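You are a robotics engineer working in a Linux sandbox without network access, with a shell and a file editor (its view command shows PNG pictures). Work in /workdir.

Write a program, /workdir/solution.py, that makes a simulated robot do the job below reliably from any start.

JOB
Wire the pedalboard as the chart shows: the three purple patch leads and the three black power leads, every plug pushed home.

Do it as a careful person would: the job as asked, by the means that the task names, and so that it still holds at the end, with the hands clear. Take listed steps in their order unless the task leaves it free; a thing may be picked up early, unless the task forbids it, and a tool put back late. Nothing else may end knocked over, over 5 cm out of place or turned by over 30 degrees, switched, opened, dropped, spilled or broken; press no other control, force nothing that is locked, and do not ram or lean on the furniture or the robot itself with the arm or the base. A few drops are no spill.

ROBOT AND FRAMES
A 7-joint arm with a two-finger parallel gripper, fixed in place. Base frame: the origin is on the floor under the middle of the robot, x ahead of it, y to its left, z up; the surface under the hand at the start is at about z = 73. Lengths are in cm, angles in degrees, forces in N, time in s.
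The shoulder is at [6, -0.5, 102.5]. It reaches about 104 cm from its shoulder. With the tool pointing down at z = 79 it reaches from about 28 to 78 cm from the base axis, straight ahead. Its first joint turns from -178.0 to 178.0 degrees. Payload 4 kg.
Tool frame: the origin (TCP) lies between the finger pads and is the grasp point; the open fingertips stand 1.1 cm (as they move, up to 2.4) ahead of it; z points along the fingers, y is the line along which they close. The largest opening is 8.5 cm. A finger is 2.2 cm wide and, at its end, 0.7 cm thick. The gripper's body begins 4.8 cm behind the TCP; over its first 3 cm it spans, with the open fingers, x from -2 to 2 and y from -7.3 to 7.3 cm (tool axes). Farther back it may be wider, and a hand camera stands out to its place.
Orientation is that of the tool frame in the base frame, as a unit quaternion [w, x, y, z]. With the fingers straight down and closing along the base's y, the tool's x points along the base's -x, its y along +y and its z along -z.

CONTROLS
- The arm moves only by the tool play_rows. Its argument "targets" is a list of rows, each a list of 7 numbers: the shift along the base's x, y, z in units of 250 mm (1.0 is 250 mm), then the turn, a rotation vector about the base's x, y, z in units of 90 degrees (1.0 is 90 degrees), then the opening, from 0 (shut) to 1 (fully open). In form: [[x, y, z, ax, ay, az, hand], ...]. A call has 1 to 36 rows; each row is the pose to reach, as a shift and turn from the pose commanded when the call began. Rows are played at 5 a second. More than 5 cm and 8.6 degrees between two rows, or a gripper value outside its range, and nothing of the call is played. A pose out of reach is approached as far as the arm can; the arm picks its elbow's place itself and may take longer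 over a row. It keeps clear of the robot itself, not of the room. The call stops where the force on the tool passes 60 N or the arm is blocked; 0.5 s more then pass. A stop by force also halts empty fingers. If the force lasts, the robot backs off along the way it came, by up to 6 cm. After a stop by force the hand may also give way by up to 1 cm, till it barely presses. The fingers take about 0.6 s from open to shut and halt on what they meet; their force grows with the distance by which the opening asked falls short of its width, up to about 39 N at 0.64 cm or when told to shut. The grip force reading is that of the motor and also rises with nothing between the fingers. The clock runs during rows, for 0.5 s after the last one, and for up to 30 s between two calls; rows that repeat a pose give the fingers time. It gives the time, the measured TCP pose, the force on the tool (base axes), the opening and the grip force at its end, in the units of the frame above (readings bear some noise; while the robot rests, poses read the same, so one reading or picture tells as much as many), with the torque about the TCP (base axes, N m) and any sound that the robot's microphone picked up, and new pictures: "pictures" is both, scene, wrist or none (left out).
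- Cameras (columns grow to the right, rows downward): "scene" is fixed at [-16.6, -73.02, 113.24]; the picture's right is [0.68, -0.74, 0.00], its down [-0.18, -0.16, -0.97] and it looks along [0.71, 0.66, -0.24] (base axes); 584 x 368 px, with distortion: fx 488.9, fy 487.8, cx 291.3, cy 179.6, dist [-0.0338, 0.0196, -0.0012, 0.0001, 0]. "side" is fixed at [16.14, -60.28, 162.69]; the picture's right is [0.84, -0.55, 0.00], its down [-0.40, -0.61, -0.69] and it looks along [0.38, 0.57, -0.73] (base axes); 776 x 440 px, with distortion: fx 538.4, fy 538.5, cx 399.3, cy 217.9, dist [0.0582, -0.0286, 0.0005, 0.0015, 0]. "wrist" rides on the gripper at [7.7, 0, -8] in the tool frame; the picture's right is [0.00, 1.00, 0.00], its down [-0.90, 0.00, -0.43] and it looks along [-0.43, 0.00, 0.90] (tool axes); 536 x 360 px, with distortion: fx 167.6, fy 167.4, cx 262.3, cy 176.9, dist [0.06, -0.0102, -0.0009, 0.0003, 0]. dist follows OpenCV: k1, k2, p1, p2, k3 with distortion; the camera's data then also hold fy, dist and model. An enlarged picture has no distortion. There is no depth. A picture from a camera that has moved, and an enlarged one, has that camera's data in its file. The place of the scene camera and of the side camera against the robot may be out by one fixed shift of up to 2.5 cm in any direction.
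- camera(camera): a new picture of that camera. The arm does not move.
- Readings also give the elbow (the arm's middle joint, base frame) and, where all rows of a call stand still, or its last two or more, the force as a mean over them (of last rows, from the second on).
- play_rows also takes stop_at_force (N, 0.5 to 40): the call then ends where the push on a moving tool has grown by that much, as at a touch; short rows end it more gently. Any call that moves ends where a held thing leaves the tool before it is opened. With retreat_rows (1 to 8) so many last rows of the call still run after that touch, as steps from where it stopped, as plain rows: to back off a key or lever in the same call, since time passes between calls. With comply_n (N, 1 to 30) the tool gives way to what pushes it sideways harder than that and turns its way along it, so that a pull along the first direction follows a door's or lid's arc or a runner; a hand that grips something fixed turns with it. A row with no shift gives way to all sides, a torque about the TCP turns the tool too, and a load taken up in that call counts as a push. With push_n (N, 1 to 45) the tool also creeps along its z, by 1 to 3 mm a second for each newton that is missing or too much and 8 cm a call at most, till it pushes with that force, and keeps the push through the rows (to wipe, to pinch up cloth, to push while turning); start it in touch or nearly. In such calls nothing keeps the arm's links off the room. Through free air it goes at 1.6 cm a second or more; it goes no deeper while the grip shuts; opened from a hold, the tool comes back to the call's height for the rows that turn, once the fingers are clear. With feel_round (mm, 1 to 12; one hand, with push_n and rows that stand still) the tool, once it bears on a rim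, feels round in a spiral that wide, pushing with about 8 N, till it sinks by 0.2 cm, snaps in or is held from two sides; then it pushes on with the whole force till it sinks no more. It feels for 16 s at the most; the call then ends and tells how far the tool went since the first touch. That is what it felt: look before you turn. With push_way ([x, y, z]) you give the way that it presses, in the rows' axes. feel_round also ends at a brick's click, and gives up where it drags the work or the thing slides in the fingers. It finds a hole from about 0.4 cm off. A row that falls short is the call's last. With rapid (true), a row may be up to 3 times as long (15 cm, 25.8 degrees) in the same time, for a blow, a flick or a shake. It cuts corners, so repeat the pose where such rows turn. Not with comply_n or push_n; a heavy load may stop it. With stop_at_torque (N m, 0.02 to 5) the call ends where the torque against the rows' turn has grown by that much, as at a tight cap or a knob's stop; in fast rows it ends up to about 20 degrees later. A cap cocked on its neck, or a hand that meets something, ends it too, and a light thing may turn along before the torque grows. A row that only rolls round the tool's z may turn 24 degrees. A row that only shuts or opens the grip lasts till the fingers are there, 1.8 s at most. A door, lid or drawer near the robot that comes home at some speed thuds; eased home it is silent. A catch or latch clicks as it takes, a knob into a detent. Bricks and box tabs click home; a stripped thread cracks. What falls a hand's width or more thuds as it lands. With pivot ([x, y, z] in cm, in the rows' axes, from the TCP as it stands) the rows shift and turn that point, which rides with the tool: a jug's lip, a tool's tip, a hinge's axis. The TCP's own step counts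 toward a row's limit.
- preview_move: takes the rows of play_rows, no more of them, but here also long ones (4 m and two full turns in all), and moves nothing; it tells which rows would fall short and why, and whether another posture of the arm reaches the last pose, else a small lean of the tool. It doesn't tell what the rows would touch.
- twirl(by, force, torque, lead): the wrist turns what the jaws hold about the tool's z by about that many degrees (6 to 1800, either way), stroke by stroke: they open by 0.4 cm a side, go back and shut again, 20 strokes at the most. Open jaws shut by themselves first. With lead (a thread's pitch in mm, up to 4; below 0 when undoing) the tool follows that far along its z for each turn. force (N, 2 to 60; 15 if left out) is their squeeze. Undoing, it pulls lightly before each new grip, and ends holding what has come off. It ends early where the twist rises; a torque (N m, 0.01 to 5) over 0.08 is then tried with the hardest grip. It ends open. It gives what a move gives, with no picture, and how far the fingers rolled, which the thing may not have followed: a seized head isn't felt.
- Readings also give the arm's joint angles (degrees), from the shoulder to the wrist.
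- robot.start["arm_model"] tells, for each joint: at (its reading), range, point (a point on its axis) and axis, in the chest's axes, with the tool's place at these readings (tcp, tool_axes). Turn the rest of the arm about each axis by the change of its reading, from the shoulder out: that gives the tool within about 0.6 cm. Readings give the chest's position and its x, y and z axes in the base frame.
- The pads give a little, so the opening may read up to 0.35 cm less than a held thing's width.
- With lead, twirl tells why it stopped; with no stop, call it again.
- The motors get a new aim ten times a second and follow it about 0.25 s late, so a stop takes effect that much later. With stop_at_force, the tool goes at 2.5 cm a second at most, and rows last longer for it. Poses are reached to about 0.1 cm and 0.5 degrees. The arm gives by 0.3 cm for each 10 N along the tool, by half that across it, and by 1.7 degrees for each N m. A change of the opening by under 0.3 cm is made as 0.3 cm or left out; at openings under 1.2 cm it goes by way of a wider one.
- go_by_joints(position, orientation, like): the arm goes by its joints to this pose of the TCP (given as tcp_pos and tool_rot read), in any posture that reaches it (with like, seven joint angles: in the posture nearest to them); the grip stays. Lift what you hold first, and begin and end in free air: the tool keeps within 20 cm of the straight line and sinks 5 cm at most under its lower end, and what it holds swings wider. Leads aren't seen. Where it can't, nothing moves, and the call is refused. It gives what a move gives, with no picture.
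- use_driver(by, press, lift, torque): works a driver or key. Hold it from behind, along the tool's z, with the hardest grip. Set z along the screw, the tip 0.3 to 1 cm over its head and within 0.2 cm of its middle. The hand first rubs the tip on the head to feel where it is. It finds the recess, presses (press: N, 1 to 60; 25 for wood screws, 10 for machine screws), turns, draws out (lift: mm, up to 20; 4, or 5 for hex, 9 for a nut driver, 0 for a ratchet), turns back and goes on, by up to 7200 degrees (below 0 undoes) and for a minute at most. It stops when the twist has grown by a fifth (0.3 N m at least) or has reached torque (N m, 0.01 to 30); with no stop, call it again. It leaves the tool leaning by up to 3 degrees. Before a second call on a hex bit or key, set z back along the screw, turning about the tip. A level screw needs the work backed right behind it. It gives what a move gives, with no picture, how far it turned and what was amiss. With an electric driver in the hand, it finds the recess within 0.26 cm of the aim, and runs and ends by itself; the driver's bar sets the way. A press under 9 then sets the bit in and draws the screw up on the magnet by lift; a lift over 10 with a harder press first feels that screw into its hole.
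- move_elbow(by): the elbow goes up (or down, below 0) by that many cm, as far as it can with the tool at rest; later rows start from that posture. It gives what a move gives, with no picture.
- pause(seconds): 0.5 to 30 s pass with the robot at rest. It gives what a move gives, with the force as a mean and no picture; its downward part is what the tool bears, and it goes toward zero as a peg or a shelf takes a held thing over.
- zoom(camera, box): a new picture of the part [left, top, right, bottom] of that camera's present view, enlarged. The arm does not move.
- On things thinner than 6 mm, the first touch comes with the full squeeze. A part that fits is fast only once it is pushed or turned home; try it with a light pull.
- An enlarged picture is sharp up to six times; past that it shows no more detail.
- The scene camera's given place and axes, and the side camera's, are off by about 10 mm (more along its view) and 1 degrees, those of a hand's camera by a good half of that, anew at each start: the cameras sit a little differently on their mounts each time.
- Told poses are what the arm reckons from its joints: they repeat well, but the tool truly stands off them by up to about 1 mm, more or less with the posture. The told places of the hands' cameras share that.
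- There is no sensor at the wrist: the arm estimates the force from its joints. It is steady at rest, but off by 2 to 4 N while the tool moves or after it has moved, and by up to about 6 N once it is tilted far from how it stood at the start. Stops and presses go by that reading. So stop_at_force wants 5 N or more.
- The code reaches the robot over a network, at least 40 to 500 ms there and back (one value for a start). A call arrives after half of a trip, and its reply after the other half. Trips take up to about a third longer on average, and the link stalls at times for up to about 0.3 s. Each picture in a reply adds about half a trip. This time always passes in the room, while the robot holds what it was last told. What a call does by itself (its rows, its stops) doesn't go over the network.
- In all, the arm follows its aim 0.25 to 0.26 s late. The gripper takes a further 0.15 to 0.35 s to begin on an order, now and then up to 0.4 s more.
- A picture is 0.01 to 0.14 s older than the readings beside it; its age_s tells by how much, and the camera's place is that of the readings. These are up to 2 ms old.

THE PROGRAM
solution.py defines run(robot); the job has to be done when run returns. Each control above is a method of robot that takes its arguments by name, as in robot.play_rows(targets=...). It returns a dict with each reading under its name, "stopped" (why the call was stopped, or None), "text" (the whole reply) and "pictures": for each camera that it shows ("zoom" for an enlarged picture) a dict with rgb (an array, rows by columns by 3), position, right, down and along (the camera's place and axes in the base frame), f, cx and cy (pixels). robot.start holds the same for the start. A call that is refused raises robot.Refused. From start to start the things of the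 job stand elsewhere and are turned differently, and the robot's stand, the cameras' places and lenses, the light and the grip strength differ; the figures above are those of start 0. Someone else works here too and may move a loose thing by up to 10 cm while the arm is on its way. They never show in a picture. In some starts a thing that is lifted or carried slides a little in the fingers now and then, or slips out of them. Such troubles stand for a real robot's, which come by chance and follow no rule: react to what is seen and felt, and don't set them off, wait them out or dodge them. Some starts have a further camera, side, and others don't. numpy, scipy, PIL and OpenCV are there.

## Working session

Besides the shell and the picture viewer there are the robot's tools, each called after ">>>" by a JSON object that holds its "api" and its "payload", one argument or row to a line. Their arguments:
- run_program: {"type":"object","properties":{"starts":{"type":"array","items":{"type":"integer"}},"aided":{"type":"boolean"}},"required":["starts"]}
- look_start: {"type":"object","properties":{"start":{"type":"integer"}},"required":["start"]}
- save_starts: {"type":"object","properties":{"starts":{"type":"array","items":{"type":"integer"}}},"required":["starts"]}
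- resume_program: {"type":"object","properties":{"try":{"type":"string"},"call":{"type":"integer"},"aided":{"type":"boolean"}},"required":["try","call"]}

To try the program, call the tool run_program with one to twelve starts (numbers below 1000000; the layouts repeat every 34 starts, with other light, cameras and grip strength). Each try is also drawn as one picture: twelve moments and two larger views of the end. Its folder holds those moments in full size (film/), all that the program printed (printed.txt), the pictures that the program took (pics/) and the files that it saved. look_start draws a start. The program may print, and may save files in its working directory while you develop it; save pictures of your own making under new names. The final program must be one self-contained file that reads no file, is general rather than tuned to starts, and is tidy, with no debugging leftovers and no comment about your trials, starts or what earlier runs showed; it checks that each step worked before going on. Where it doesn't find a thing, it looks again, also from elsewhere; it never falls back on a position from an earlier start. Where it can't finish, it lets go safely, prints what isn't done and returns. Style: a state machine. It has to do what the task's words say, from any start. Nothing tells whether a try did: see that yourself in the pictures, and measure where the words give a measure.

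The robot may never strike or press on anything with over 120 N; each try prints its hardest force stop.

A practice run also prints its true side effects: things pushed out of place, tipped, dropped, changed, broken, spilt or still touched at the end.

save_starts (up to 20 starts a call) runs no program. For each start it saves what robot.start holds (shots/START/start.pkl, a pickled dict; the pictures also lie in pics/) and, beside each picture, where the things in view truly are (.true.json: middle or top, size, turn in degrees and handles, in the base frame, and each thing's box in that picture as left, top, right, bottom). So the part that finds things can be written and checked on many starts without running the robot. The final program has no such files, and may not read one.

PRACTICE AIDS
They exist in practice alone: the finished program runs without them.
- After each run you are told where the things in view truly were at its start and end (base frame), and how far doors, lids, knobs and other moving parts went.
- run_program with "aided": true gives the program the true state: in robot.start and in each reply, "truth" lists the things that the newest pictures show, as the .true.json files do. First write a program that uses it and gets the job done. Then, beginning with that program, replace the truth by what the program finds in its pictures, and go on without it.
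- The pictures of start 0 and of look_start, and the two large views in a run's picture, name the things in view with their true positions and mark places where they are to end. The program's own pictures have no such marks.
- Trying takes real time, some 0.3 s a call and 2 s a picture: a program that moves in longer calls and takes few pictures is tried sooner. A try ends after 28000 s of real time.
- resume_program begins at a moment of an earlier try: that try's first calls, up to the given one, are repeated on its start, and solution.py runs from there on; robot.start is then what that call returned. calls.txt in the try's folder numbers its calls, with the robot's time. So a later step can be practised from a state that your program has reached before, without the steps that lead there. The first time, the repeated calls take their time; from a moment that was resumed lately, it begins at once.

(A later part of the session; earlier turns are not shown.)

View /workdir/tmp/show.png

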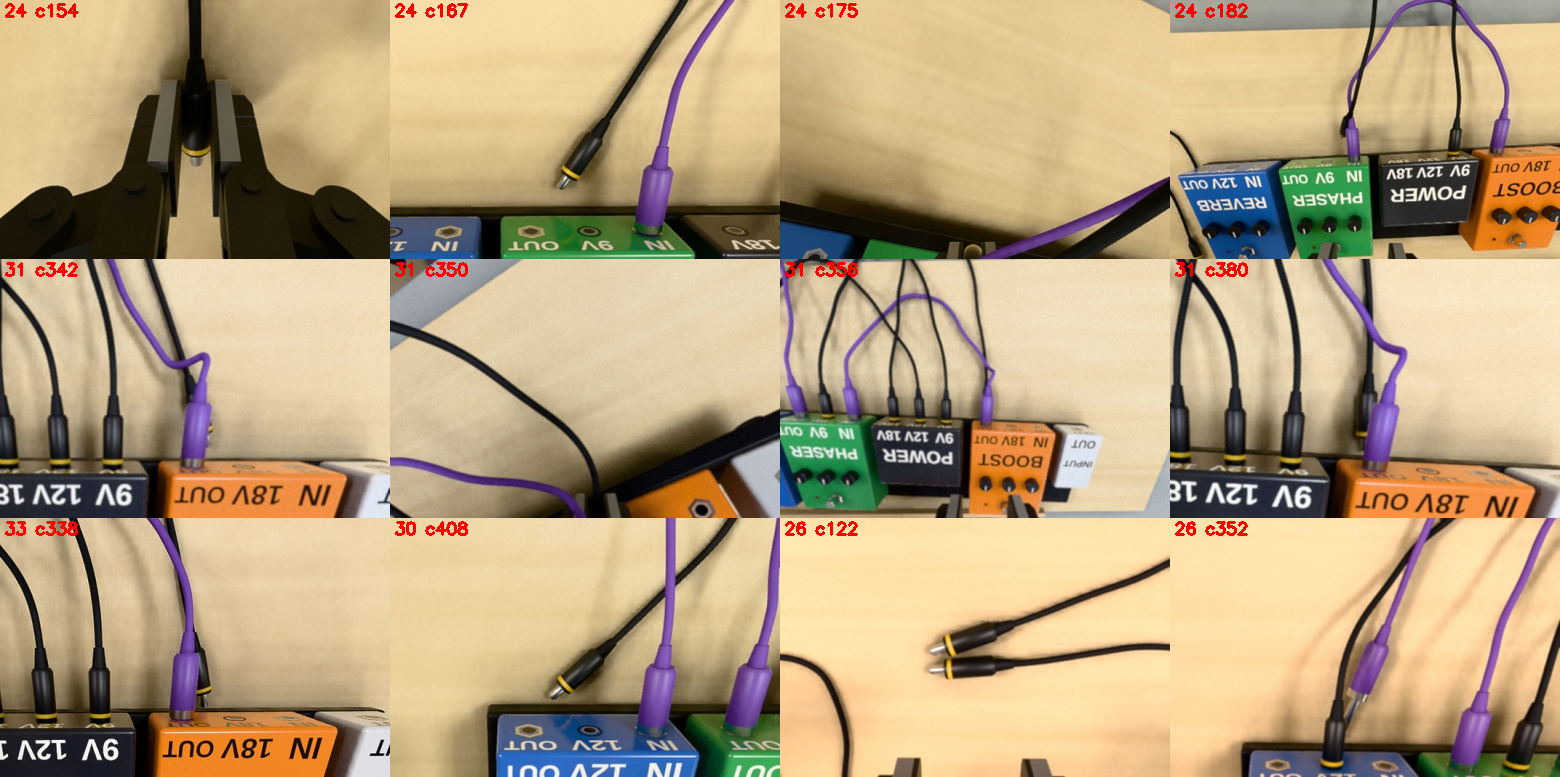

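```bash
cd /workdir && cat build.sh && wc -l src/*.py && cat src/a_head.py src/d_arm.py
```

```text
#!/bin/bash
cd /workdir
if [ "$1" = final ]; then cat src/[a-y]_*.py | grep -v '^ *say(' > solution.py; else cat src/[a-y]_*.py src/z_dev.py > solution.py; fi
python3 -m py_compile solution.py && wc -l solution.py
   42 src/a_head.py
  277 src/b_geo.py
  217 src/c_plug.py
  152 src/d_arm.py
  194 src/e_bench.py
  589 src/f_job.py
   34 src/z_dev.py
 1505 total
"""Wire the pedalboard: three purple patch leads and three black power leads.

The wrist camera finds the pedal row, its sockets and the loose plugs.  Each lead is lifted by
one plug till it hangs free and is laid down so that its other plug comes to lie on bare board;
then one plug after the other is pushed into its socket until it snaps home.

Lengths are in cm, angles in degrees, forces in N.  "Row" coordinates (u, v, h) start on the bare
board under the middle socket of the power supply: u points into the pedals, v to the left, h up.
"""
import contextlib
import copy
import dataclasses
import functools
import itertools
import math
from dataclasses import dataclass

import cv2
import numpy as np
from scipy.optimize import least_squares
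from scipy.spatial.transform import Rotation

# ---------------------------------------------------------------- the things of the job

SOCKETS = {
    "INPUT OUT": 18.87,
    "BOOST IN": 14.0, "BOOST 18V": 10.9, "BOOST OUT": 7.8,
    "POWER 9V": 3.1, "POWER 12V": 0.0, "POWER 18V": -3.1,
    "PHASER IN": -7.8, "PHASER 9V": -10.9, "PHASER OUT": -14.0,
    "REVERB IN": -18.4, "REVERB 12V": -21.5, "REVERB OUT": -24.6,
}
COLOURED_PEDALS = {"orange": 10.9, "green": -10.9, "blue": -21.5}
PEDAL_WIDTH, PEDAL_DEPTH, PEDAL_TOP = 9.3, 12.0, 6.7
SOCKET_HEIGHT = 4.42
BOARD_THICKNESS = 1.2
TABLE_HEIGHT = 72.9
BOARD_CORNERS = (-19.4, -45.0), (13.6, 40.3)
TABLE_CORNERS = (-21.0, -62.0), (48.0, 58.0)
PEDAL_CORNERS = (-0.6, -26.8), (12.6, 21.8)
KNOB_CORNERS = (5.0, -26.0, 0.0), (11.8, 15.4, 8.7)
CHART_WIDTH, CHART_HEIGHT, CHART_SLOPE = 42.0, 30.0, 0.4

# ---------------------------------------------------------------- the arm

FULL_OPENING = 8.5
FINGERTIP = 2.4
CAMERA_SEAT = np.array([-7.7, 0.0, 8.0])
TOOL_IN_HAND = np.diag([-1.0, 1.0, -1.0])


def fingertips(opening):
    return np.array([(x, side * (opening / 2 + y), -FINGERTIP) for x in (-1.1, 1.1) for y in (0, 0.7) for side in (-1, 1)])


def hand_outline(opening):
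    """Points on the outside of fingers, body, wrist and camera, in the hand's axes."""
    fingers = [(x * depth, side * (opening / 2 + width), z) for x in (-1, 0, 1) for side in (-1, 1)
               for z, depth, width in ((-1.0, 1.1, 1.3), (1.4, 1.3, 1.8), (3.0, 1.8, 2.6), (4.8, 2.0, 3.1))]
    body = [4.5 * heading(angle) + z * UP for angle in range(0, 360, 45) for z in (8, 13, 19, 26)]
    camera = CAMERA_SEAT + grid([-2.5, 2.5], [-2.5, 2.5], [-1.2, 4.0]).reshape(-1, 3)
    return np.vstack([fingertips(opening), fingers, body, camera])


class Arm:
    """Moves the hand through poses and keeps track of the pose last commanded."""

    def __init__(self, robot):
        self.robot = robot
        self.opening = FULL_OPENING
        self.aim = np.zeros(6)
        self.sounds = ""
        self.note(robot.start)
        self.aim = self.pose
        model = robot.start["arm_model"]
        joints = np.array(model["point"])
        self.shoulder = np.array(robot.start["chest position"]) + [*joints[0, :2], joints[1, 2]]
        self.upper_arm, self.forearm, self.hand_length = np.linalg.norm(
            np.diff([joints[1], joints[3], joints[5], model["tcp"]], axis=0), axis=1)

    def note(self, reply):
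        axes = Rotation.from_quat(np.roll(reply["tool_rot"], -1)).as_matrix() @ TOOL_IN_HAND
        self.pose = pose_with(reply["tcp_pos"], axes, self.aim[3])
        self.force = np.array(reply.get("mean force", reply["force"]), float)
        self.joints = reply["joint angles"]
        self.width = reply["grip_width"]
        self.sounds += f" {reply.get('heard') or ''}"

    def azimuth(self, point):
        return bearing(point[:3] - self.shoulder)

    def unwound(self, yaw, point):
        """That yaw, counted the way the last joint gets there."""
        return self.azimuth(point) + wrap(yaw - self.azimuth(point))

    def reaches(self, pose, spare=0.0):
        down = -hand_axes(pose)[:, 2]
        wrist = pose[:3] - down * self.hand_length - self.shoulder
        distance, span = np.linalg.norm(wrist), self.upper_arm + self.forearm
        if not 0.345 * span < distance < 0.98 * span - spare or not -140 < pose[3] - bearing(wrist) < 168:
            return False
        rise = math.asin(wrist[2] / distance) - math.acos(
            (distance ** 2 + self.forearm ** 2 - self.upper_arm ** 2) / (2 * distance * self.forearm))
        bend = math.degrees(math.acos(down @ (math.cos(rise) * heading(bearing(wrist)) + math.sin(rise) * UP)))
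        unbent = math.atan2(down[2], down @ heading(bearing(wrist))) > rise - math.radians(3)
        return bend < 112 - 2 * spare and not unbent

    def within_reach(self, pose):
        """The pose, tilted toward the shoulder as far as is needed to reach it."""
        outward = heading(self.azimuth(pose) - pose[3])
        for tilt in range(60):
            tilted = pose + np.r_[0, 0, 0, 0, tilt * outward[:2]]
            if self.reaches(tilted, spare=3.0):
                return tilted
        return pose

    def play(self, poses, **options):
        """Play one row for each pose; True if the arm got through all of them."""
        for first in range(0, len(poses), 36):
            part, start = poses[first:first + 36], hand_axes(self.aim)
            turns = Rotation.from_matrix([hand_axes(p) @ start.T for p in part]).as_rotvec(degrees=True)
            rows = [[*map(float, (p[:3] - self.aim[:3]) / 25), *map(float, t / 90), self.opening / FULL_OPENING]
                    for p, t in zip(part, turns)]
            reply = self.robot.play_rows(targets=rows, **options)
            self.aim = part[-1].copy()
            self.note(reply)
            error = np.abs(self.pose - self.aim)
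            if reply["stopped"] or "out of reach" in reply["text"] and (error[:3].max() > 0.3 or error[3:].max() > 2):
                self.aim = self.pose
                return False
        return True

    def move(self, *stops, step=4.0, **options):
        """Go through the stops in straight lines, step cm a row at most, starting and ending gently."""
        stops = np.array([self.aim, *stops])
        changes = np.diff(stops, axis=0)
        marks = np.r_[0, np.cumsum(1e-6 + np.maximum(np.linalg.norm(changes[:, :3], axis=1) / step,
                                                     np.abs(changes[:, 3:]).sum(1) / 7.0))]
        ease = min(4, math.ceil(marks[-1]))
        speeds = np.convolve(np.ones(math.ceil(marks[-1])), np.ones(ease))
        times = np.cumsum(speeds) / speeds.sum() * marks[-1]
        poses = np.array([np.interp(times, marks, values) for values in stops.T]).T
        done = self.play([*poses, poses[-1]], **options)
        self.aim = self.pose
        return done

    def settle(self):
        self.note(self.robot.pause(seconds=0.5))
        self.aim = self.pose

    def shifted(self, shift):
        return self.aim + np.r_[shift, 0.0, 0.0, 0.0]

    def set_opening(self, opening):
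        self.opening = opening
        self.play([self.aim] * 4)

    def turn_wrist_over(self):
        """Swing the hand out till it nearly lines up with the forearm, where turning the wrist over is a short way."""
        if self.joints[5] < 0:
            return
        wrist, axes = from_hand(self.aim, self.hand_length * UP), hand_axes(self.aim)
        side, swing = self.azimuth(wrist), min(self.joints[5] - 24.0, 75.0)
        tilts = [Rotation.from_rotvec(angle * heading(side - 90), degrees=True).as_matrix() @ axes
                 for angle in swing * (1 - np.cos(np.linspace(0, math.pi, 22))) / 2]
        self.play([pose_with(wrist - self.hand_length * tilt[:, 2], tilt, self.aim[3]) for tilt in tilts])
        self.take_posture(pose_of(self.aim[:3], side, swing), bend=24.0)
        self.move(pose_of(wrist - self.hand_length * UP, side))

    def take_posture(self, pose, bend=80.0):
        """Go to pose with the wrist turned over, where its last joint has room both ways."""
        side = self.azimuth(pose)
        like = [side - 15, 15, -20, 85, -165, -bend, pose[3] - side - 15]
        quaternion = np.roll(Rotation.from_matrix(hand_axes(pose) @ TOOL_IN_HAND).as_quat(), 1)
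        try:
            reply = self.robot.go_by_joints(position=pose[:3].tolist(), orientation=quaternion.tolist(),
                                            like=[float(angle) for angle in like])
        except self.robot.Refused:
            return False
        self.aim = pose
        self.note(reply)
        self.aim = self.pose
        return self.joints[5] < 0

    def raise_elbow(self):
        if abs(self.joints[2]) > 35:
            with contextlib.suppress(self.robot.Refused):
                self.note(self.robot.move_elbow(by=10))

    def picture(self, box=None):
        if box is None:
            return self.robot.camera(camera="wrist")["pictures"]["wrist"]
        return self.robot.zoom(camera="wrist", box=[int(round(x)) for x in box])["pictures"]["zoom"]
```

```bash
cd /workdir && cat src/f_job.py
```

```text
# ---------------------------------------------------------------- the job

@dataclass
class Link:
    """One line of the chart: the socket that is plugged first, and the other."""
    kind: Kind
    first: str
    second: str
    tries: int = 0


def chart_links():
    """The links in an order that leaves bare board beside each first socket for the lead's other plug."""
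    return [Link(JACK, "PHASER IN", "BOOST OUT"), Link(POWER, "POWER 9V", "PHASER 9V"),
            Link(POWER, "POWER 12V", "REVERB 12V"), Link(JACK, "PHASER OUT", "REVERB IN"),
            Link(POWER, "POWER 18V", "BOOST 18V"), Link(JACK, "BOOST IN", "INPUT OUT")]


WIDE_BOX = (97, 0, 427, 220)
CARRY_HEIGHT = 11.5
SIGHTING_GAP = 1.5
FACE_GIVE = 0.6
CATCH_DEPTH = 1.45
MOST_TRIES = 14
MOST_INSPECTIONS = 4
MOST_REFUSALS = 8


class Job:
    """The state machine: each state is a method that returns the next one."""

    def __init__(self, robot):
        self.arm = Arm(robot)
        self.fix = np.zeros(6)
        self.first_pose = self.arm.pose
        self.bench = None
        self.links = chart_links()
        self.link = None
        self.loose = []
        self.unused = []
        self.duds = []
        self.expected = None
        self.plug = None
        self.grasp = None
        self.stroke = None
        self.held = None
        self.failed_grasps = 0
        self.mark_gaps = {JACK: [], POWER: []}
        self.inspections = 0
        self.refusals = 0

    def run(self):
        state = self.find_board
        while state is not None:
            try:
                state = state()
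            except self.arm.robot.Refused:
                self.refusals += 1
                state = self.recover if self.refusals <= MOST_REFUSALS else None
        plugged = self.bench.plugged if self.bench is not None else {}
        missing = [name for link in self.links for name in (link.first, link.second) if name not in plugged]
        print(f"Not plugged: {', '.join(missing)}." if missing else "All six leads are plugged in.")

    # ---- the link in hand

    @property
    def row(self):
        return self.bench.row

    def open_ends(self, link):
        return [name for name in (link.first, link.second) if name not in self.bench.plugged]

    def root(self, link):
        """Where the cable of a lead with one plug home leaves that plug; else None."""
        home = [name for name in (link.first, link.second) if name in self.bench.plugged]
        return self.bench.seated(link.kind, home[0]).at(link.kind.length) if len(home) == 1 else None

    @property
    def anchored(self):
        return self.root(self.link) is not None

    @property
    def socket(self):
        return self.open_ends(self.link)[0]

    @property
    def side(self):
        return math.copysign(1.0, SOCKETS[self.link.second] - SOCKETS[self.link.first])

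    # ---- moving and looking

    def over(self, u, v, h, yaw=0.0, lean=0.0):
        return pose_of(self.row.world([u, v, h]), self.row.yaw + yaw, lean)

    def raised(self, pose, height):
        return self.arm.within_reach(np.r_[pose[:2], max(pose[2], self.row.origin[2] + height), pose[3:]])

    def travel(self, pose):
        """Go to pose through free air, over whatever stands between."""
        outline = hand_outline(max(self.arm.opening, self.arm.width))
        for height in (0, 14, 22, 30, 38):
            stops = [self.raised(self.arm.aim, height), self.raised(pose, height), pose] if height else [pose]
            way = np.vstack([np.linspace(a, b, 12) for a, b in zip([self.arm.aim, *stops], stops)])[2:-2]
            if min(self.bench.clearance(from_hand(step, outline)) for step in way) > 1.0:
                break
        if self.arm.move(*stops):
            return True
        self.arm.move(self.raised(self.arm.aim, 22))
        return self.arm.take_posture(self.raised(pose, 22)) and self.arm.move(pose)

    def box_around(self, *points):
        """The part of the wrist camera's view that spans these points, given in the hand's axes."""
        lens = View(self.arm.robot.start["pictures"]["wrist"], self.fix).in_hand(self.first_pose)
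        pixels = lens.project(points)
        half = min(np.ptp(pixels[:, 1]) / 2, 85.0) * np.array([1.5, 1.0])
        middle = np.clip(pixels.mean(0), half, lens.rgb.shape[1::-1] - half)
        return *(middle - half), *(middle + half)

    def sight(self, box, distance):
        """An enlarged picture, cut off above the fingers, with its colours."""
        view = View(self.arm.picture(box), self.fix)
        fingers = view.project(from_hand(self.arm.pose, [-1.3, 0.0, -FINGERTIP]))
        view.rgb = view.rgb[:max(int(fingers[1]), 100)]
        return view, plug_colours(view, distance)

    def look(self, point, distance, aside=np.zeros(3), breadth=None):
        """A sight of point from that distance and so far aside: a wide one, or one that spans breadth."""
        arm = self.arm
        outline = hand_outline(max(arm.opening, arm.width))
        stances = [(self.row.yaw, 0), *((arm.azimuth(point), lean) for lean in range(0, 55, 6))]
        for farther, (yaw, lean) in itertools.product((0, 5, 10), stances):
            pose = pose_of(point + aside, yaw, lean)
            pose[:3] = from_hand(pose, np.array([-0.1, 0.0, 1.0]) * (distance + farther) - CAMERA_SEAT)
            if arm.reaches(pose, spare=1.5) and self.bench.clearance(from_hand(pose, outline)) > 2.0:
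                self.travel(pose)
                break
        local = (point - arm.pose[:3]) @ hand_axes(arm.pose)
        box = WIDE_BOX if breadth is None else self.box_around(local - [breadth / 2, 0, 0], local + [breadth / 2, 0, 0])
        return self.sight(box, np.linalg.norm(local - CAMERA_SEAT))

    def search(self, point, distance=28.0):
        """Look around point and bring the list of loose plugs up to date."""
        sight = self.look(point, distance)
        self.bench.note_clutter(sight)
        view = sight[0]
        found = [plug for kind in (JACK, POWER) for plug in find_plugs(kind, sight, point, 30.0, self.bench.floor)
                 if self.bench.in_sight(plug.point, view) and (plug.score > 0.65 or not near(plug, self.duds, 1.5))]

        def in_plain_view(plug):
            return (np.linalg.norm(plug.point - point) < 0.7 * distance and self.bench.in_sight(plug.point, view)
                    and view.holds([plug.at(-0.5), plug.at(plug.kind.length + 0.5)]))

        def in_socket(plug):
            return any(np.linalg.norm(view.project(plug.point) - view.project(self.bench.seated(kind, name).point))
                       < 1.6 * view.focal[0] / distance for name, kind in self.bench.plugged.items())

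        kept = [old for old in self.loose if not in_plain_view(old) and not near(old, found, 2.0)]
        self.loose = kept + [plug for plug in found if not in_socket(plug)]

    def search_everywhere(self):
        for u, v in ((-9, -24), (10, -34), (23, -32), (-9, -2), (-9, 22), (10, 30), (24, 28)):
            self.search(self.row.world([u, v, 0.0]))

    def in_hand(self):
        """A picture through the jaws, and the marks of the held plug in it."""
        self.arm.settle()
        view = View(self.arm.picture(self.box_around((-4.2, 0.0, -1.7), (9.0, 0.0, -1.7))), self.fix)
        return view, marks_in_hand(self.held, (view.in_hand(self.arm.pose), plug_colours(view, 12.0, 0.03)))

    def held_square(self):
        """Whether the plug just gripped lies in the jaws as planned; notes how its marks appear when it does."""
        marks = self.in_hand()[1]
        gap = marks[1, 0] - marks[0, 0]
        say("   gripped %.2f d%.2f y%.2f (%.1f %.1f)" % (marks[0, 0], gap, marks[1, 1], *marks[:, 2]), self.arm.width)
        if clear_marks(marks).all() and abs(gap) < 0.25 and self.plug.pitch == 0:
            self.mark_gaps[self.held.kind].append(gap)
        return np.abs(marks[clear_marks(marks), 0]).min(initial=1.0) < 0.5

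    def gripping(self):
        return abs(self.arm.width - (2 * self.link.kind.radius - 0.1)) < 0.22

    # ---- getting to know the bench

    def find_board(self):
        arm = self.arm
        arm.move(pose_of([*arm.aim[:2], max(arm.aim[2], 116.0)], arm.aim[3]))
        arm.turn_wrist_over()
        for x, y, yaw in ((45, 16, 20), (45, -10, 0), (30, 35, 45), (55, 10, 10), (35, 10, 20)):
            lookout = arm.within_reach(pose_of([x, y, 116.0], yaw))
            if arm.joints[5] < 0 and arm.move(lookout) or arm.take_posture(lookout):
                row, score = find_row(View(arm.picture()), TABLE_HEIGHT + BOARD_THICKNESS)
                if score > 0.5:
                    self.bench = Bench(row)
                    return self.feel_board
        return self.finish

    def feel_board(self):
        """Touch the bare board with the shut fingers to learn its height."""
        self.arm.opening = 0.0
        self.travel(self.arm.within_reach(self.over(4, -4, 30)))
        row, score = find_row(View(self.arm.picture()), self.row.origin[2])
        if score > 0.5:
            self.bench = Bench(row)
        self.bench.note_clutter(self.look(self.row.world([-8.0, -3.0, 0.0]), 28.0))
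        spots = self.row.world([(u, v, 0.0) for u in (-6, -9) for v in (-3, 2, -9, 8)])
        spot = spots[np.argmax(np.minimum(self.bench.room(spots), 3.5))]
        self.arm.move(pose_of(spot + 9 * UP, self.row.yaw), pose_of(spot + (FINGERTIP + 1.5) * UP, self.row.yaw))
        if not self.arm.move(self.arm.shifted(-3.0 * UP), step=0.25, stop_at_force=7):
            self.row.origin[2] = self.arm.pose[2] - FINGERTIP - 0.05
        self.arm.move(self.arm.shifted(6 * UP))
        return self.survey_row

    def survey_row(self):
        """Sight the sockets from several sides; this also tells how the camera sits on the hand."""
        self.arm.opening = FULL_OPENING
        for back in (0.0, 2.0):
            pictures = []
            for u, v, h, yaw in ((-6, 13, 9, 0), (-4, 3, 9, -40), (-10, -3, 14, 0), (-4, -9, 9, 40), (-6, -19, 9, 0)):
                self.arm.move(self.over(u - back, v, h + back, yaw))
                pictures.append(self.arm.picture((112, 130, 412, 330)))
            survey = survey_sockets(pictures, self.row, self.fix)
            if survey is not None:
                self.fix, self.bench.row, self.bench.sides = survey[:3]
                say("row", np.round(self.row.origin, 2), round(self.row.yaw, 1), np.round(survey[3:], 3))
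                return self.survey_leads
        return self.finish

    def sight_chart(self):
        self.travel(self.arm.within_reach(self.over(2, -4, 30, lean=30)))
        self.bench.chart = find_chart(View(self.arm.picture(WIDE_BOX), self.fix), self.row) or self.bench.chart

    def survey_leads(self):
        self.arm.opening = 3.0
        self.sight_chart()
        self.search_everywhere()
        say("chart", np.round(self.row.local(self.bench.chart.origin)), "plugs", *["%s%d,%d" % (p.kind.colour[0], *np.round(self.row.local(p.point)[:2])) for p in self.loose])
        return self.choose_link

    # ---- choosing and taking a plug

    def choose_link(self):
        waiting = [link for link in self.links if self.open_ends(link) and link.tries < MOST_TRIES]
        if not waiting:
            return self.inspect
        self.link, self.expected, self.failed_grasps = waiting[0], None, 0
        return self.choose_plug

    def partner(self, plug):
        """The other plug of a lead that still lies folded."""
        return next((other for other in self.loose if other is not plug and near(plug, [other], 5.5)
                     and abs(wrap(other.yaw - plug.yaw)) < 20), None)

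    def tethered(self, plug, link):
        """Whether plug may be the loose end of that link's lead, when its other end is plugged in."""
        root = self.root(link)
        return (link.kind is plug.kind and root is not None and not near(plug, self.unused, 1.5)
                and np.linalg.norm(plug.at(link.kind.length) - root) < link.kind.cable + 2.0)

    def best_plug(self):
        plugs = [plug for plug in self.loose if plug.kind is self.link.kind]
        if self.anchored:
            plugs = [plug for plug in plugs if self.tethered(plug, self.link)]
        else:
            plugs = [plug for plug in plugs
                     if self.partner(plug) or not any(self.tethered(plug, link) for link in self.links)]

        def cost(plug):
            partner, doubt = self.partner(plug), 40 * max(0.0, 0.65 - plug.score)
            if self.expected is not None:
                return doubt + np.linalg.norm(plug.point - self.expected) + 30 * (self.anchored and partner is not None)
            wrong_hand = partner is not None and self.side * (partner.point - plug.point) @ heading(plug.yaw + 90) < 0
            return (doubt + np.linalg.norm(plug.point - self.row.world([-12.0, 0.0, 0.0])) + 6 * wrong_hand
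                    + 25 * (not self.bench.on_board(plug.point)))

        return min(plugs, key=cost, default=None)

    def choose_plug(self):
        """Pick the plug for the next socket, from a fresh look at where it should be."""
        self.link.tries += 1
        if self.link.tries > MOST_TRIES:
            return self.choose_link
        self.arm.raise_elbow()
        known = self.best_plug()
        spot = self.expected if self.expected is not None else known and known.point
        if spot is not None:
            if self.row.local(spot)[0] > PEDAL_DEPTH:
                self.sight_chart()
            self.search(spot)
        if self.best_plug() is None:
            self.search_everywhere()
        self.plug = self.best_plug()
        return self.choose_plug if self.plug is None else self.measure_plug

    def measure_plug(self):
        """Fix the plug in space from both its sides, and plan the grasp."""
        across = 6.0 * heading(self.plug.yaw + 90)
        sights = [self.look(self.plug.point, 22.0, aside, breadth=15.0) for aside in (across, -across)]
        level = fit_plug(self.plug, sights)
        free = fit_plug(level, sights, free=True)
        propped = free.score > level.score + 0.13 and free.point[2] > level.point[2] and not self.partner(self.plug)
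        plug = free if propped else level
        say(self.socket, "plug", np.round(self.row.local(level.point), 1), round(wrap(plug.yaw - self.row.yaw)), "free %.2f %.0f score %.2f %.2f" % (free.point[2] - level.point[2], free.pitch, level.score, free.score), "PROPPED" * (plug is free))
        if not any(shows(plug, sight) for sight in sights):
            self.duds.append(self.plug)
            self.loose.remove(self.plug)
            return self.choose_plug
        self.grasp = plan_grasp(plug, sights, self.arm, self.bench, self.failed_grasps)
        awkward = self.grasp is None or self.failed_grasps > 1 and not self.grasp.true
        partner = self.partner(self.plug)
        in_front = (partner is not None and self.link.tries < 5
                    and (partner.point - plug.point) @ heading(self.arm.azimuth(plug.point)) < -2.0)
        self.stroke = plan_rake(plug, self.arm, self.bench) if awkward and not in_front else None
        if self.grasp is None and self.stroke is None or awkward and in_front:
            say("   no grasp")
            self.expected = (partner or plug).point
            return self.choose_plug
        self.loose.remove(self.plug)
        self.plug, self.expected = plug, plug.point
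        return self.approach if self.stroke is None else self.rake

    def rake(self):
        """Draw a plug that the jaws cannot take where it lies nearer with the fingertips."""
        arm, (hover, start, end) = self.arm, self.stroke
        say("   rake", np.round(start[3:] - [self.plug.yaw, 0, 0]), np.round(self.row.local(end[:3])))
        arm.opening = RAKE_OPENING
        if self.travel(hover):
            if arm.move(start, step=0.5, stop_at_force=12):
                arm.move(end, step=0.5, stop_at_force=15)
                self.expected, self.failed_grasps = self.plug.point + (arm.pose - start)[:3], 0
            arm.move(arm.shifted((hover - start)[:3] * [-0.2, -0.2, 1.3]))
        return self.choose_plug

    def approach(self):
        """Hover over the plug and make sure that it still lies there."""
        self.arm.opening = self.grasp.opening
        if not self.travel(self.grasp.hover):
            self.failed_grasps += 1
            say("   hover not reached")
            return self.choose_plug
        view = View(self.arm.picture(self.box_around((-7.0, 0.0, -8.7), (7.0, 0.0, -8.7))), self.fix)
        again = fit_plug(self.plug, [(view, plug_colours(view, 19.0))])
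        if again.score < 0.3 or np.linalg.norm(again.point - self.plug.point) > 0.5:
            self.failed_grasps += 1
            say("   moved", round(again.score, 2), np.round(again.point - self.plug.point, 2))
            return self.choose_plug
        self.arm.move(self.grasp.pose + 0.2 * (self.grasp.hover - self.grasp.pose))
        return self.grip

    def grip(self):
        arm, grasp = self.arm, self.grasp
        arm.move(grasp.pose, step=0.5, stop_at_force=12)
        short = (grasp.pose[:3] - arm.pose[:3]) @ hand_axes(arm.pose)
        if np.linalg.norm(short) < 0.5:
            arm.set_opening(0.0)
        say("   grasp", grasp.true, np.round([wrap(grasp.pose[3] - self.plug.yaw), *grasp.pose[4:]]), "short %.2f" % short[2], "width", arm.width)
        self.held = dataclasses.replace(grasp.held, point=grasp.held.point + short * UP)
        if not self.gripping() or grasp.true and not self.held_square():
            self.held = None
            self.failed_grasps += 1
            arm.set_opening(grasp.opening)
            arm.move(grasp.hover)
            return self.choose_plug
        self.failed_grasps = 0
        arm.move(grasp.hover)
        if not self.gripping():
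            return self.lost
        if not grasp.true:
            return self.put_down
        return self.bring if self.anchored else self.lay_out

    def put_down(self):
        """Lay the held plug on bare board, where it can be taken true."""
        arm = self.arm
        arm.move(self.raised(arm.aim, CARRY_HEIGHT + 1), step=3.0)
        self.bench.note_clutter(self.sight(WIDE_BOX, 22.0))
        pose, lying = plan_rest(self.held, arm, self.bench, self.root(self.link))
        start = plan_run_up(pose, lying, arm, self.bench, self.root(self.link))
        say("   put down", np.round(self.row.local(lying.point)), round(wrap(lying.yaw - self.row.yaw)), "back %.0f" % np.linalg.norm((start - pose)[:2]))
        arm.move(self.raised(start, CARRY_HEIGHT + 1), start, pose + np.r_[1.5 * UP, 0, 0, 0], step=2.5)
        arm.move(pose, step=0.5, stop_at_force=10)
        arm.set_opening(2.8)
        arm.move(self.raised(arm.aim, CARRY_HEIGHT))
        self.held, self.expected = None, lying.point
        return self.choose_plug

    def lost(self):
        """The plug has left the jaws."""
        say("   lost", self.arm.width)
        self.expected = self.row.world([*self.row.local(self.arm.pose[:3])[:2] - [5.0, 0.0], 0.0])
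        self.held = None
        self.arm.set_opening(3.0)
        self.arm.move(self.raised(self.arm.aim, 16))
        return self.choose_plug

    # ---- carrying it and pushing it home

    def before_socket(self, gap):
        """The pose that holds the plug's tip that far before the socket."""
        pose = pose_of(np.zeros(3), self.row.yaw, -self.held.pitch)
        pose[:3] = self.bench.socket(self.socket) - gap * heading(self.row.yaw) - from_hand(pose, self.held.at(0))
        return pose

    def lay_out(self):
        """Lift the lead till it hangs, and lower it toward its socket so that the free plug lies on bare board."""
        arm, kind = self.arm, self.link.kind
        end = self.raised(self.before_socket(SIGHTING_GAP), CARRY_HEIGHT)
        hang = kind.cable + kind.length - 0.5
        first, last = self.row.local(arm.aim[:3]), self.row.local(end[:3])
        landing = np.array([-11.0, last[1] + self.side * (hang - 10.0), 0.0])
        above = np.array([landing[0] + 6.0, landing[1], hang + 1.0])
        turned = arm.aim[3] - self.row.yaw
        stops = [self.over(*first[:2], height, turned) for height in (20.0, hang + 7)]
        stops += [self.over(above[0], first[1], hang + 7, turned / 2), self.over(*above[:2], hang + 7)]
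        arm.move(*map(arm.within_reach, stops), step=3.0)
        arm.play([arm.aim] * 4)
        self.loose = [plug for plug in self.loose if not near(plug, [self.plug], 6.0)]
        self.unused = [plug for plug in self.loose if self.partner(plug)]
        if not self.gripping():
            return self.lost
        arc = [self.over(*(above + (last - above) * [math.sin(angle), math.sin(angle), 1 - math.cos(angle)]))
               for angle in np.linspace(0, math.pi / 2, 10)]
        arm.move(*map(arm.within_reach, arc[:-1]), end, step=2.0)
        self.expected = self.row.world(landing - [0, 5 * self.side, 0])
        return self.plug_in if self.gripping() else self.lost

    def bring(self):
        """Carry the second plug over the leads already in place."""
        stops = self.arm.aim, self.before_socket(SIGHTING_GAP)
        self.arm.move(*(self.raised(stop, CARRY_HEIGHT) for stop in stops), step=3.0)
        return self.plug_in if self.gripping() else self.lost

    def sight_socket(self, view):
        """Bring the row's place up to date by the socket seen through the jaws; False if it is not seen."""
        side = self.bench.sides[self.socket]
        spots = spot_sockets(view, self.row, side, side, 0.9)
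        if not spots:
            say("   NO SOCKET")
            return False
        ray, socket = self.row.world(spots[0]) - view.position, self.bench.socket(self.socket)
        shift = view.position + ray * (socket[2] - view.position[2]) / ray[2] - socket
        say("   socket", np.round(shift @ turn("z", self.row.yaw), 2)[:2])
        self.row.origin = self.row.origin + shift
        return True

    def check_row(self):
        """Look at the whole row with the plug in hand, follow it if it has moved, and come back over the socket."""
        lookout = self.over(-3.0, 0.3 * self.bench.sides[self.socket] - 3.0, 22.0, lean=15.0)
        self.arm.move(self.raised(self.arm.aim, CARRY_HEIGHT), self.arm.within_reach(lookout), step=3.0)
        view = View(self.arm.picture(), self.fix)
        row, score = find_row(view, self.row.origin[2])
        unmoved = row_score(view, pedal_colours(view.rgb), np.array([[*self.row.origin[:2], self.row.yaw]]), self.row.origin[2])
        say("   refind %.2f %.2f" % (score, unmoved[0]), row and (np.round(self.row.local(row.origin), 2), round(row.yaw - self.row.yaw, 1)))
        if score > max(0.45, unmoved[0] + 0.12):
            self.bench.row = row
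        self.arm.move(self.raised(self.before_socket(SIGHTING_GAP), CARRY_HEIGHT), step=3.0)

    def line_up(self):
        """Bring the plug before its socket and sight both through the jaws; False if it is not fit to be pushed."""
        for last_look in (False, True):
            if self.arm.move(self.before_socket(SIGHTING_GAP), step=1.0, stop_at_force=18):
                view, marks = self.in_hand()
                marks[1, 0] -= np.median(self.mark_gaps[self.held.kind] or 0.0)
                say("   in hand %.2f d%.2f y%.2f (%.1f %.1f)" % (marks[0, 0], marks[1, 0] - marks[0, 0], marks[1, 1], *marks[:, 2]), self.arm.width)
                held = slipped(self.held, marks)
                if held is None or not self.gripping():
                    return False
                self.held = held
                if not (-0.4 < held.point[0] < 0.8 and abs(held.pitch) < 14):
                    return False
                if self.sight_socket(view) or last_look:
                    return True
            if not last_look:
                self.check_row()
        return False

    def plug_in(self):
        """Push the plug into its socket; after a miss try higher or lower, whichever lets it in deeper."""
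        arm, depths, notch = self.arm, {}, 0
        while notch is not None and self.line_up():
            home, depths[notch] = self.push_home(0.16 * notch)
            if home:
                self.bench.plugged[self.socket] = self.link.kind
                self.held = None
                arm.set_opening(arm.width + 0.7)
                arm.move(self.raised(arm.aim, CARRY_HEIGHT + 2), step=3.0)
                return self.choose_plug if self.open_ends(self.link) else self.choose_link
            best = max(depths, key=depths.get)
            notch = next((other for other in (best + 1, best - 1) if other not in depths and abs(other) < 4), None)
        return self.put_down if self.gripping() else self.lost

    def push_home(self, upward):
        """Feel the plug into the socket and push harder by steps till it snaps; gives whether it did, and how deep."""
        arm, kind = self.arm, self.link.kind
        ahead, face = np.r_[heading(self.row.yaw), 0, 0, 0], self.before_socket(0.0) + np.r_[upward * UP, 0, 0, 0]
        if not arm.move(face - 0.6 * ahead):
            return False, -1.0
        rest, arm.sounds = arm.force.copy(), ""
        depth = -0.55
        for touch in (9, 15):
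            arm.play([face + ahead * step for step in np.arange(depth + 0.25, kind.depth, 0.25)], stop_at_force=touch)
            depth = (arm.pose - face) @ ahead
            say("   stop %.2f" % depth, touch)
            if not FACE_GIVE < depth < kind.depth - CATCH_DEPTH:
                break
        hardest = 16.0 if self.link.tries < 6 else 24.0
        for lead in np.arange(0.55, 1.6, 0.2) if depth >= kind.depth - CATCH_DEPTH else ():
            way = kind.depth + lead - (arm.aim - face) @ ahead
            arm.play([arm.aim + ahead * step for step in np.linspace(0, way, 2 + int(4 * abs(way)))])
            depth, push = (arm.pose - face) @ ahead, (rest - arm.force) @ ahead[:3]
            say("   press %.2f %.0f %.0f" % (depth, push, arm.force[2] - rest[2]), arm.sounds.strip())
            if "snap" in arm.sounds or push > hardest or depth > kind.depth + 0.6:
                break
        home = "snap" in arm.sounds
        arm.play([arm.aim - ahead * ((arm.aim - arm.pose) @ ahead - 0.1)])
        if not home:
            say("   MISS")
            arm.move(face - SIGHTING_GAP * ahead, step=0.6)
        return home, depth

    # ---- the end

    def see_seated(self, names, aside):
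        """For those of the named sockets whose plug is seen, how far it stands out beyond its place."""
        middle = np.mean([self.bench.socket(name) for name in names], 0) - 2.0 * heading(self.row.yaw)
        sight = self.look(middle, 20.0, aside * heading(self.row.yaw + 90), breadth=14.0)
        gaps = {}
        for name in names:
            seated = self.bench.seated(self.bench.plugged[name], name)
            guesses = [dataclasses.replace(seated, point=seated.point - out * seated.axis)
                       for out in np.arange(0.0, seated.kind.depth, 0.7)]
            seen = max((fit_plug(guess, [sight]) for guess in guesses), key=lambda plug: plug.score)
            out, sideways, _ = self.row.local(seated.point) - self.row.local(seen.point)
            say("   seat", name, "%.2f %.2f %.2f" % (out, sideways, seen.score))
            if seen.score > 0.45 and abs(sideways) < 0.6:
                gaps[name] = out
        return gaps

    def inspect(self):
        """Look at every plug in its socket once more, and see to any that has come loose."""
        plugged, gaps = self.bench.plugged, {}
        for aside, (right, left) in itertools.product((0.0, 6.0, -6.0), ((5.0, 30.0), (-9.0, 5.0), (-30.0, -9.0))):
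            names = [name for name in plugged if name not in gaps and right < SOCKETS[name] < left]
            if names:
                gaps.update(self.see_seated(names, aside))
        self.inspections += 1
        usual = np.median(list(gaps.values()) or 0.0)
        loose = [name for name in gaps if gaps[name] - usual > 0.4]
        gone = [name for name in plugged if name not in gaps]
        for name in gone + loose[:1]:
            del plugged[name]
        if self.inspections >= MOST_INSPECTIONS or not (gone or loose):
            return self.finish
        if not loose:
            return self.choose_link
        self.link = next(link for link in self.links if loose[0] in (link.first, link.second))
        seated = self.bench.seated(self.link.kind, loose[0])
        self.plug = dataclasses.replace(seated, point=seated.point - gaps[loose[0]] * seated.axis)
        return self.draw_out

    def draw_out(self):
        """Draw a plug that stands loose out of its socket, to push it in anew."""
        arm, kind = self.arm, self.link.kind
        self.held = Plug(kind, (0.7 - FINGERTIP) * UP, 0.0)
        pose = pose_of(self.plug.point - self.held.point, self.row.yaw)
        arm.opening = 2 * kind.radius + 0.7
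        if self.travel(self.raised(pose, CARRY_HEIGHT)) and arm.move(pose, step=0.5, stop_at_force=12):
            arm.set_opening(0.0)
            arm.move(arm.shifted(-(kind.depth + 1.0) * heading(self.row.yaw)), step=0.6)
        return self.bring if self.gripping() else self.lost

    def recover(self):
        """Go on after the robot has refused a call, or give up when that keeps happening."""
        self.arm.aim = self.arm.pose
        if self.refusals > MOST_REFUSALS - 2:
            return self.finish
        if self.link is None:
            return self.find_board
        return self.choose_link if self.held is None else self.put_down

    def finish(self):
        """Lay down whatever is still held and draw the hand clear."""
        if self.held is not None:
            self.put_down()
        if self.bench is not None:
            self.arm.move(self.raised(self.arm.aim, 28))


def run(robot):
    Job(robot).run()
```

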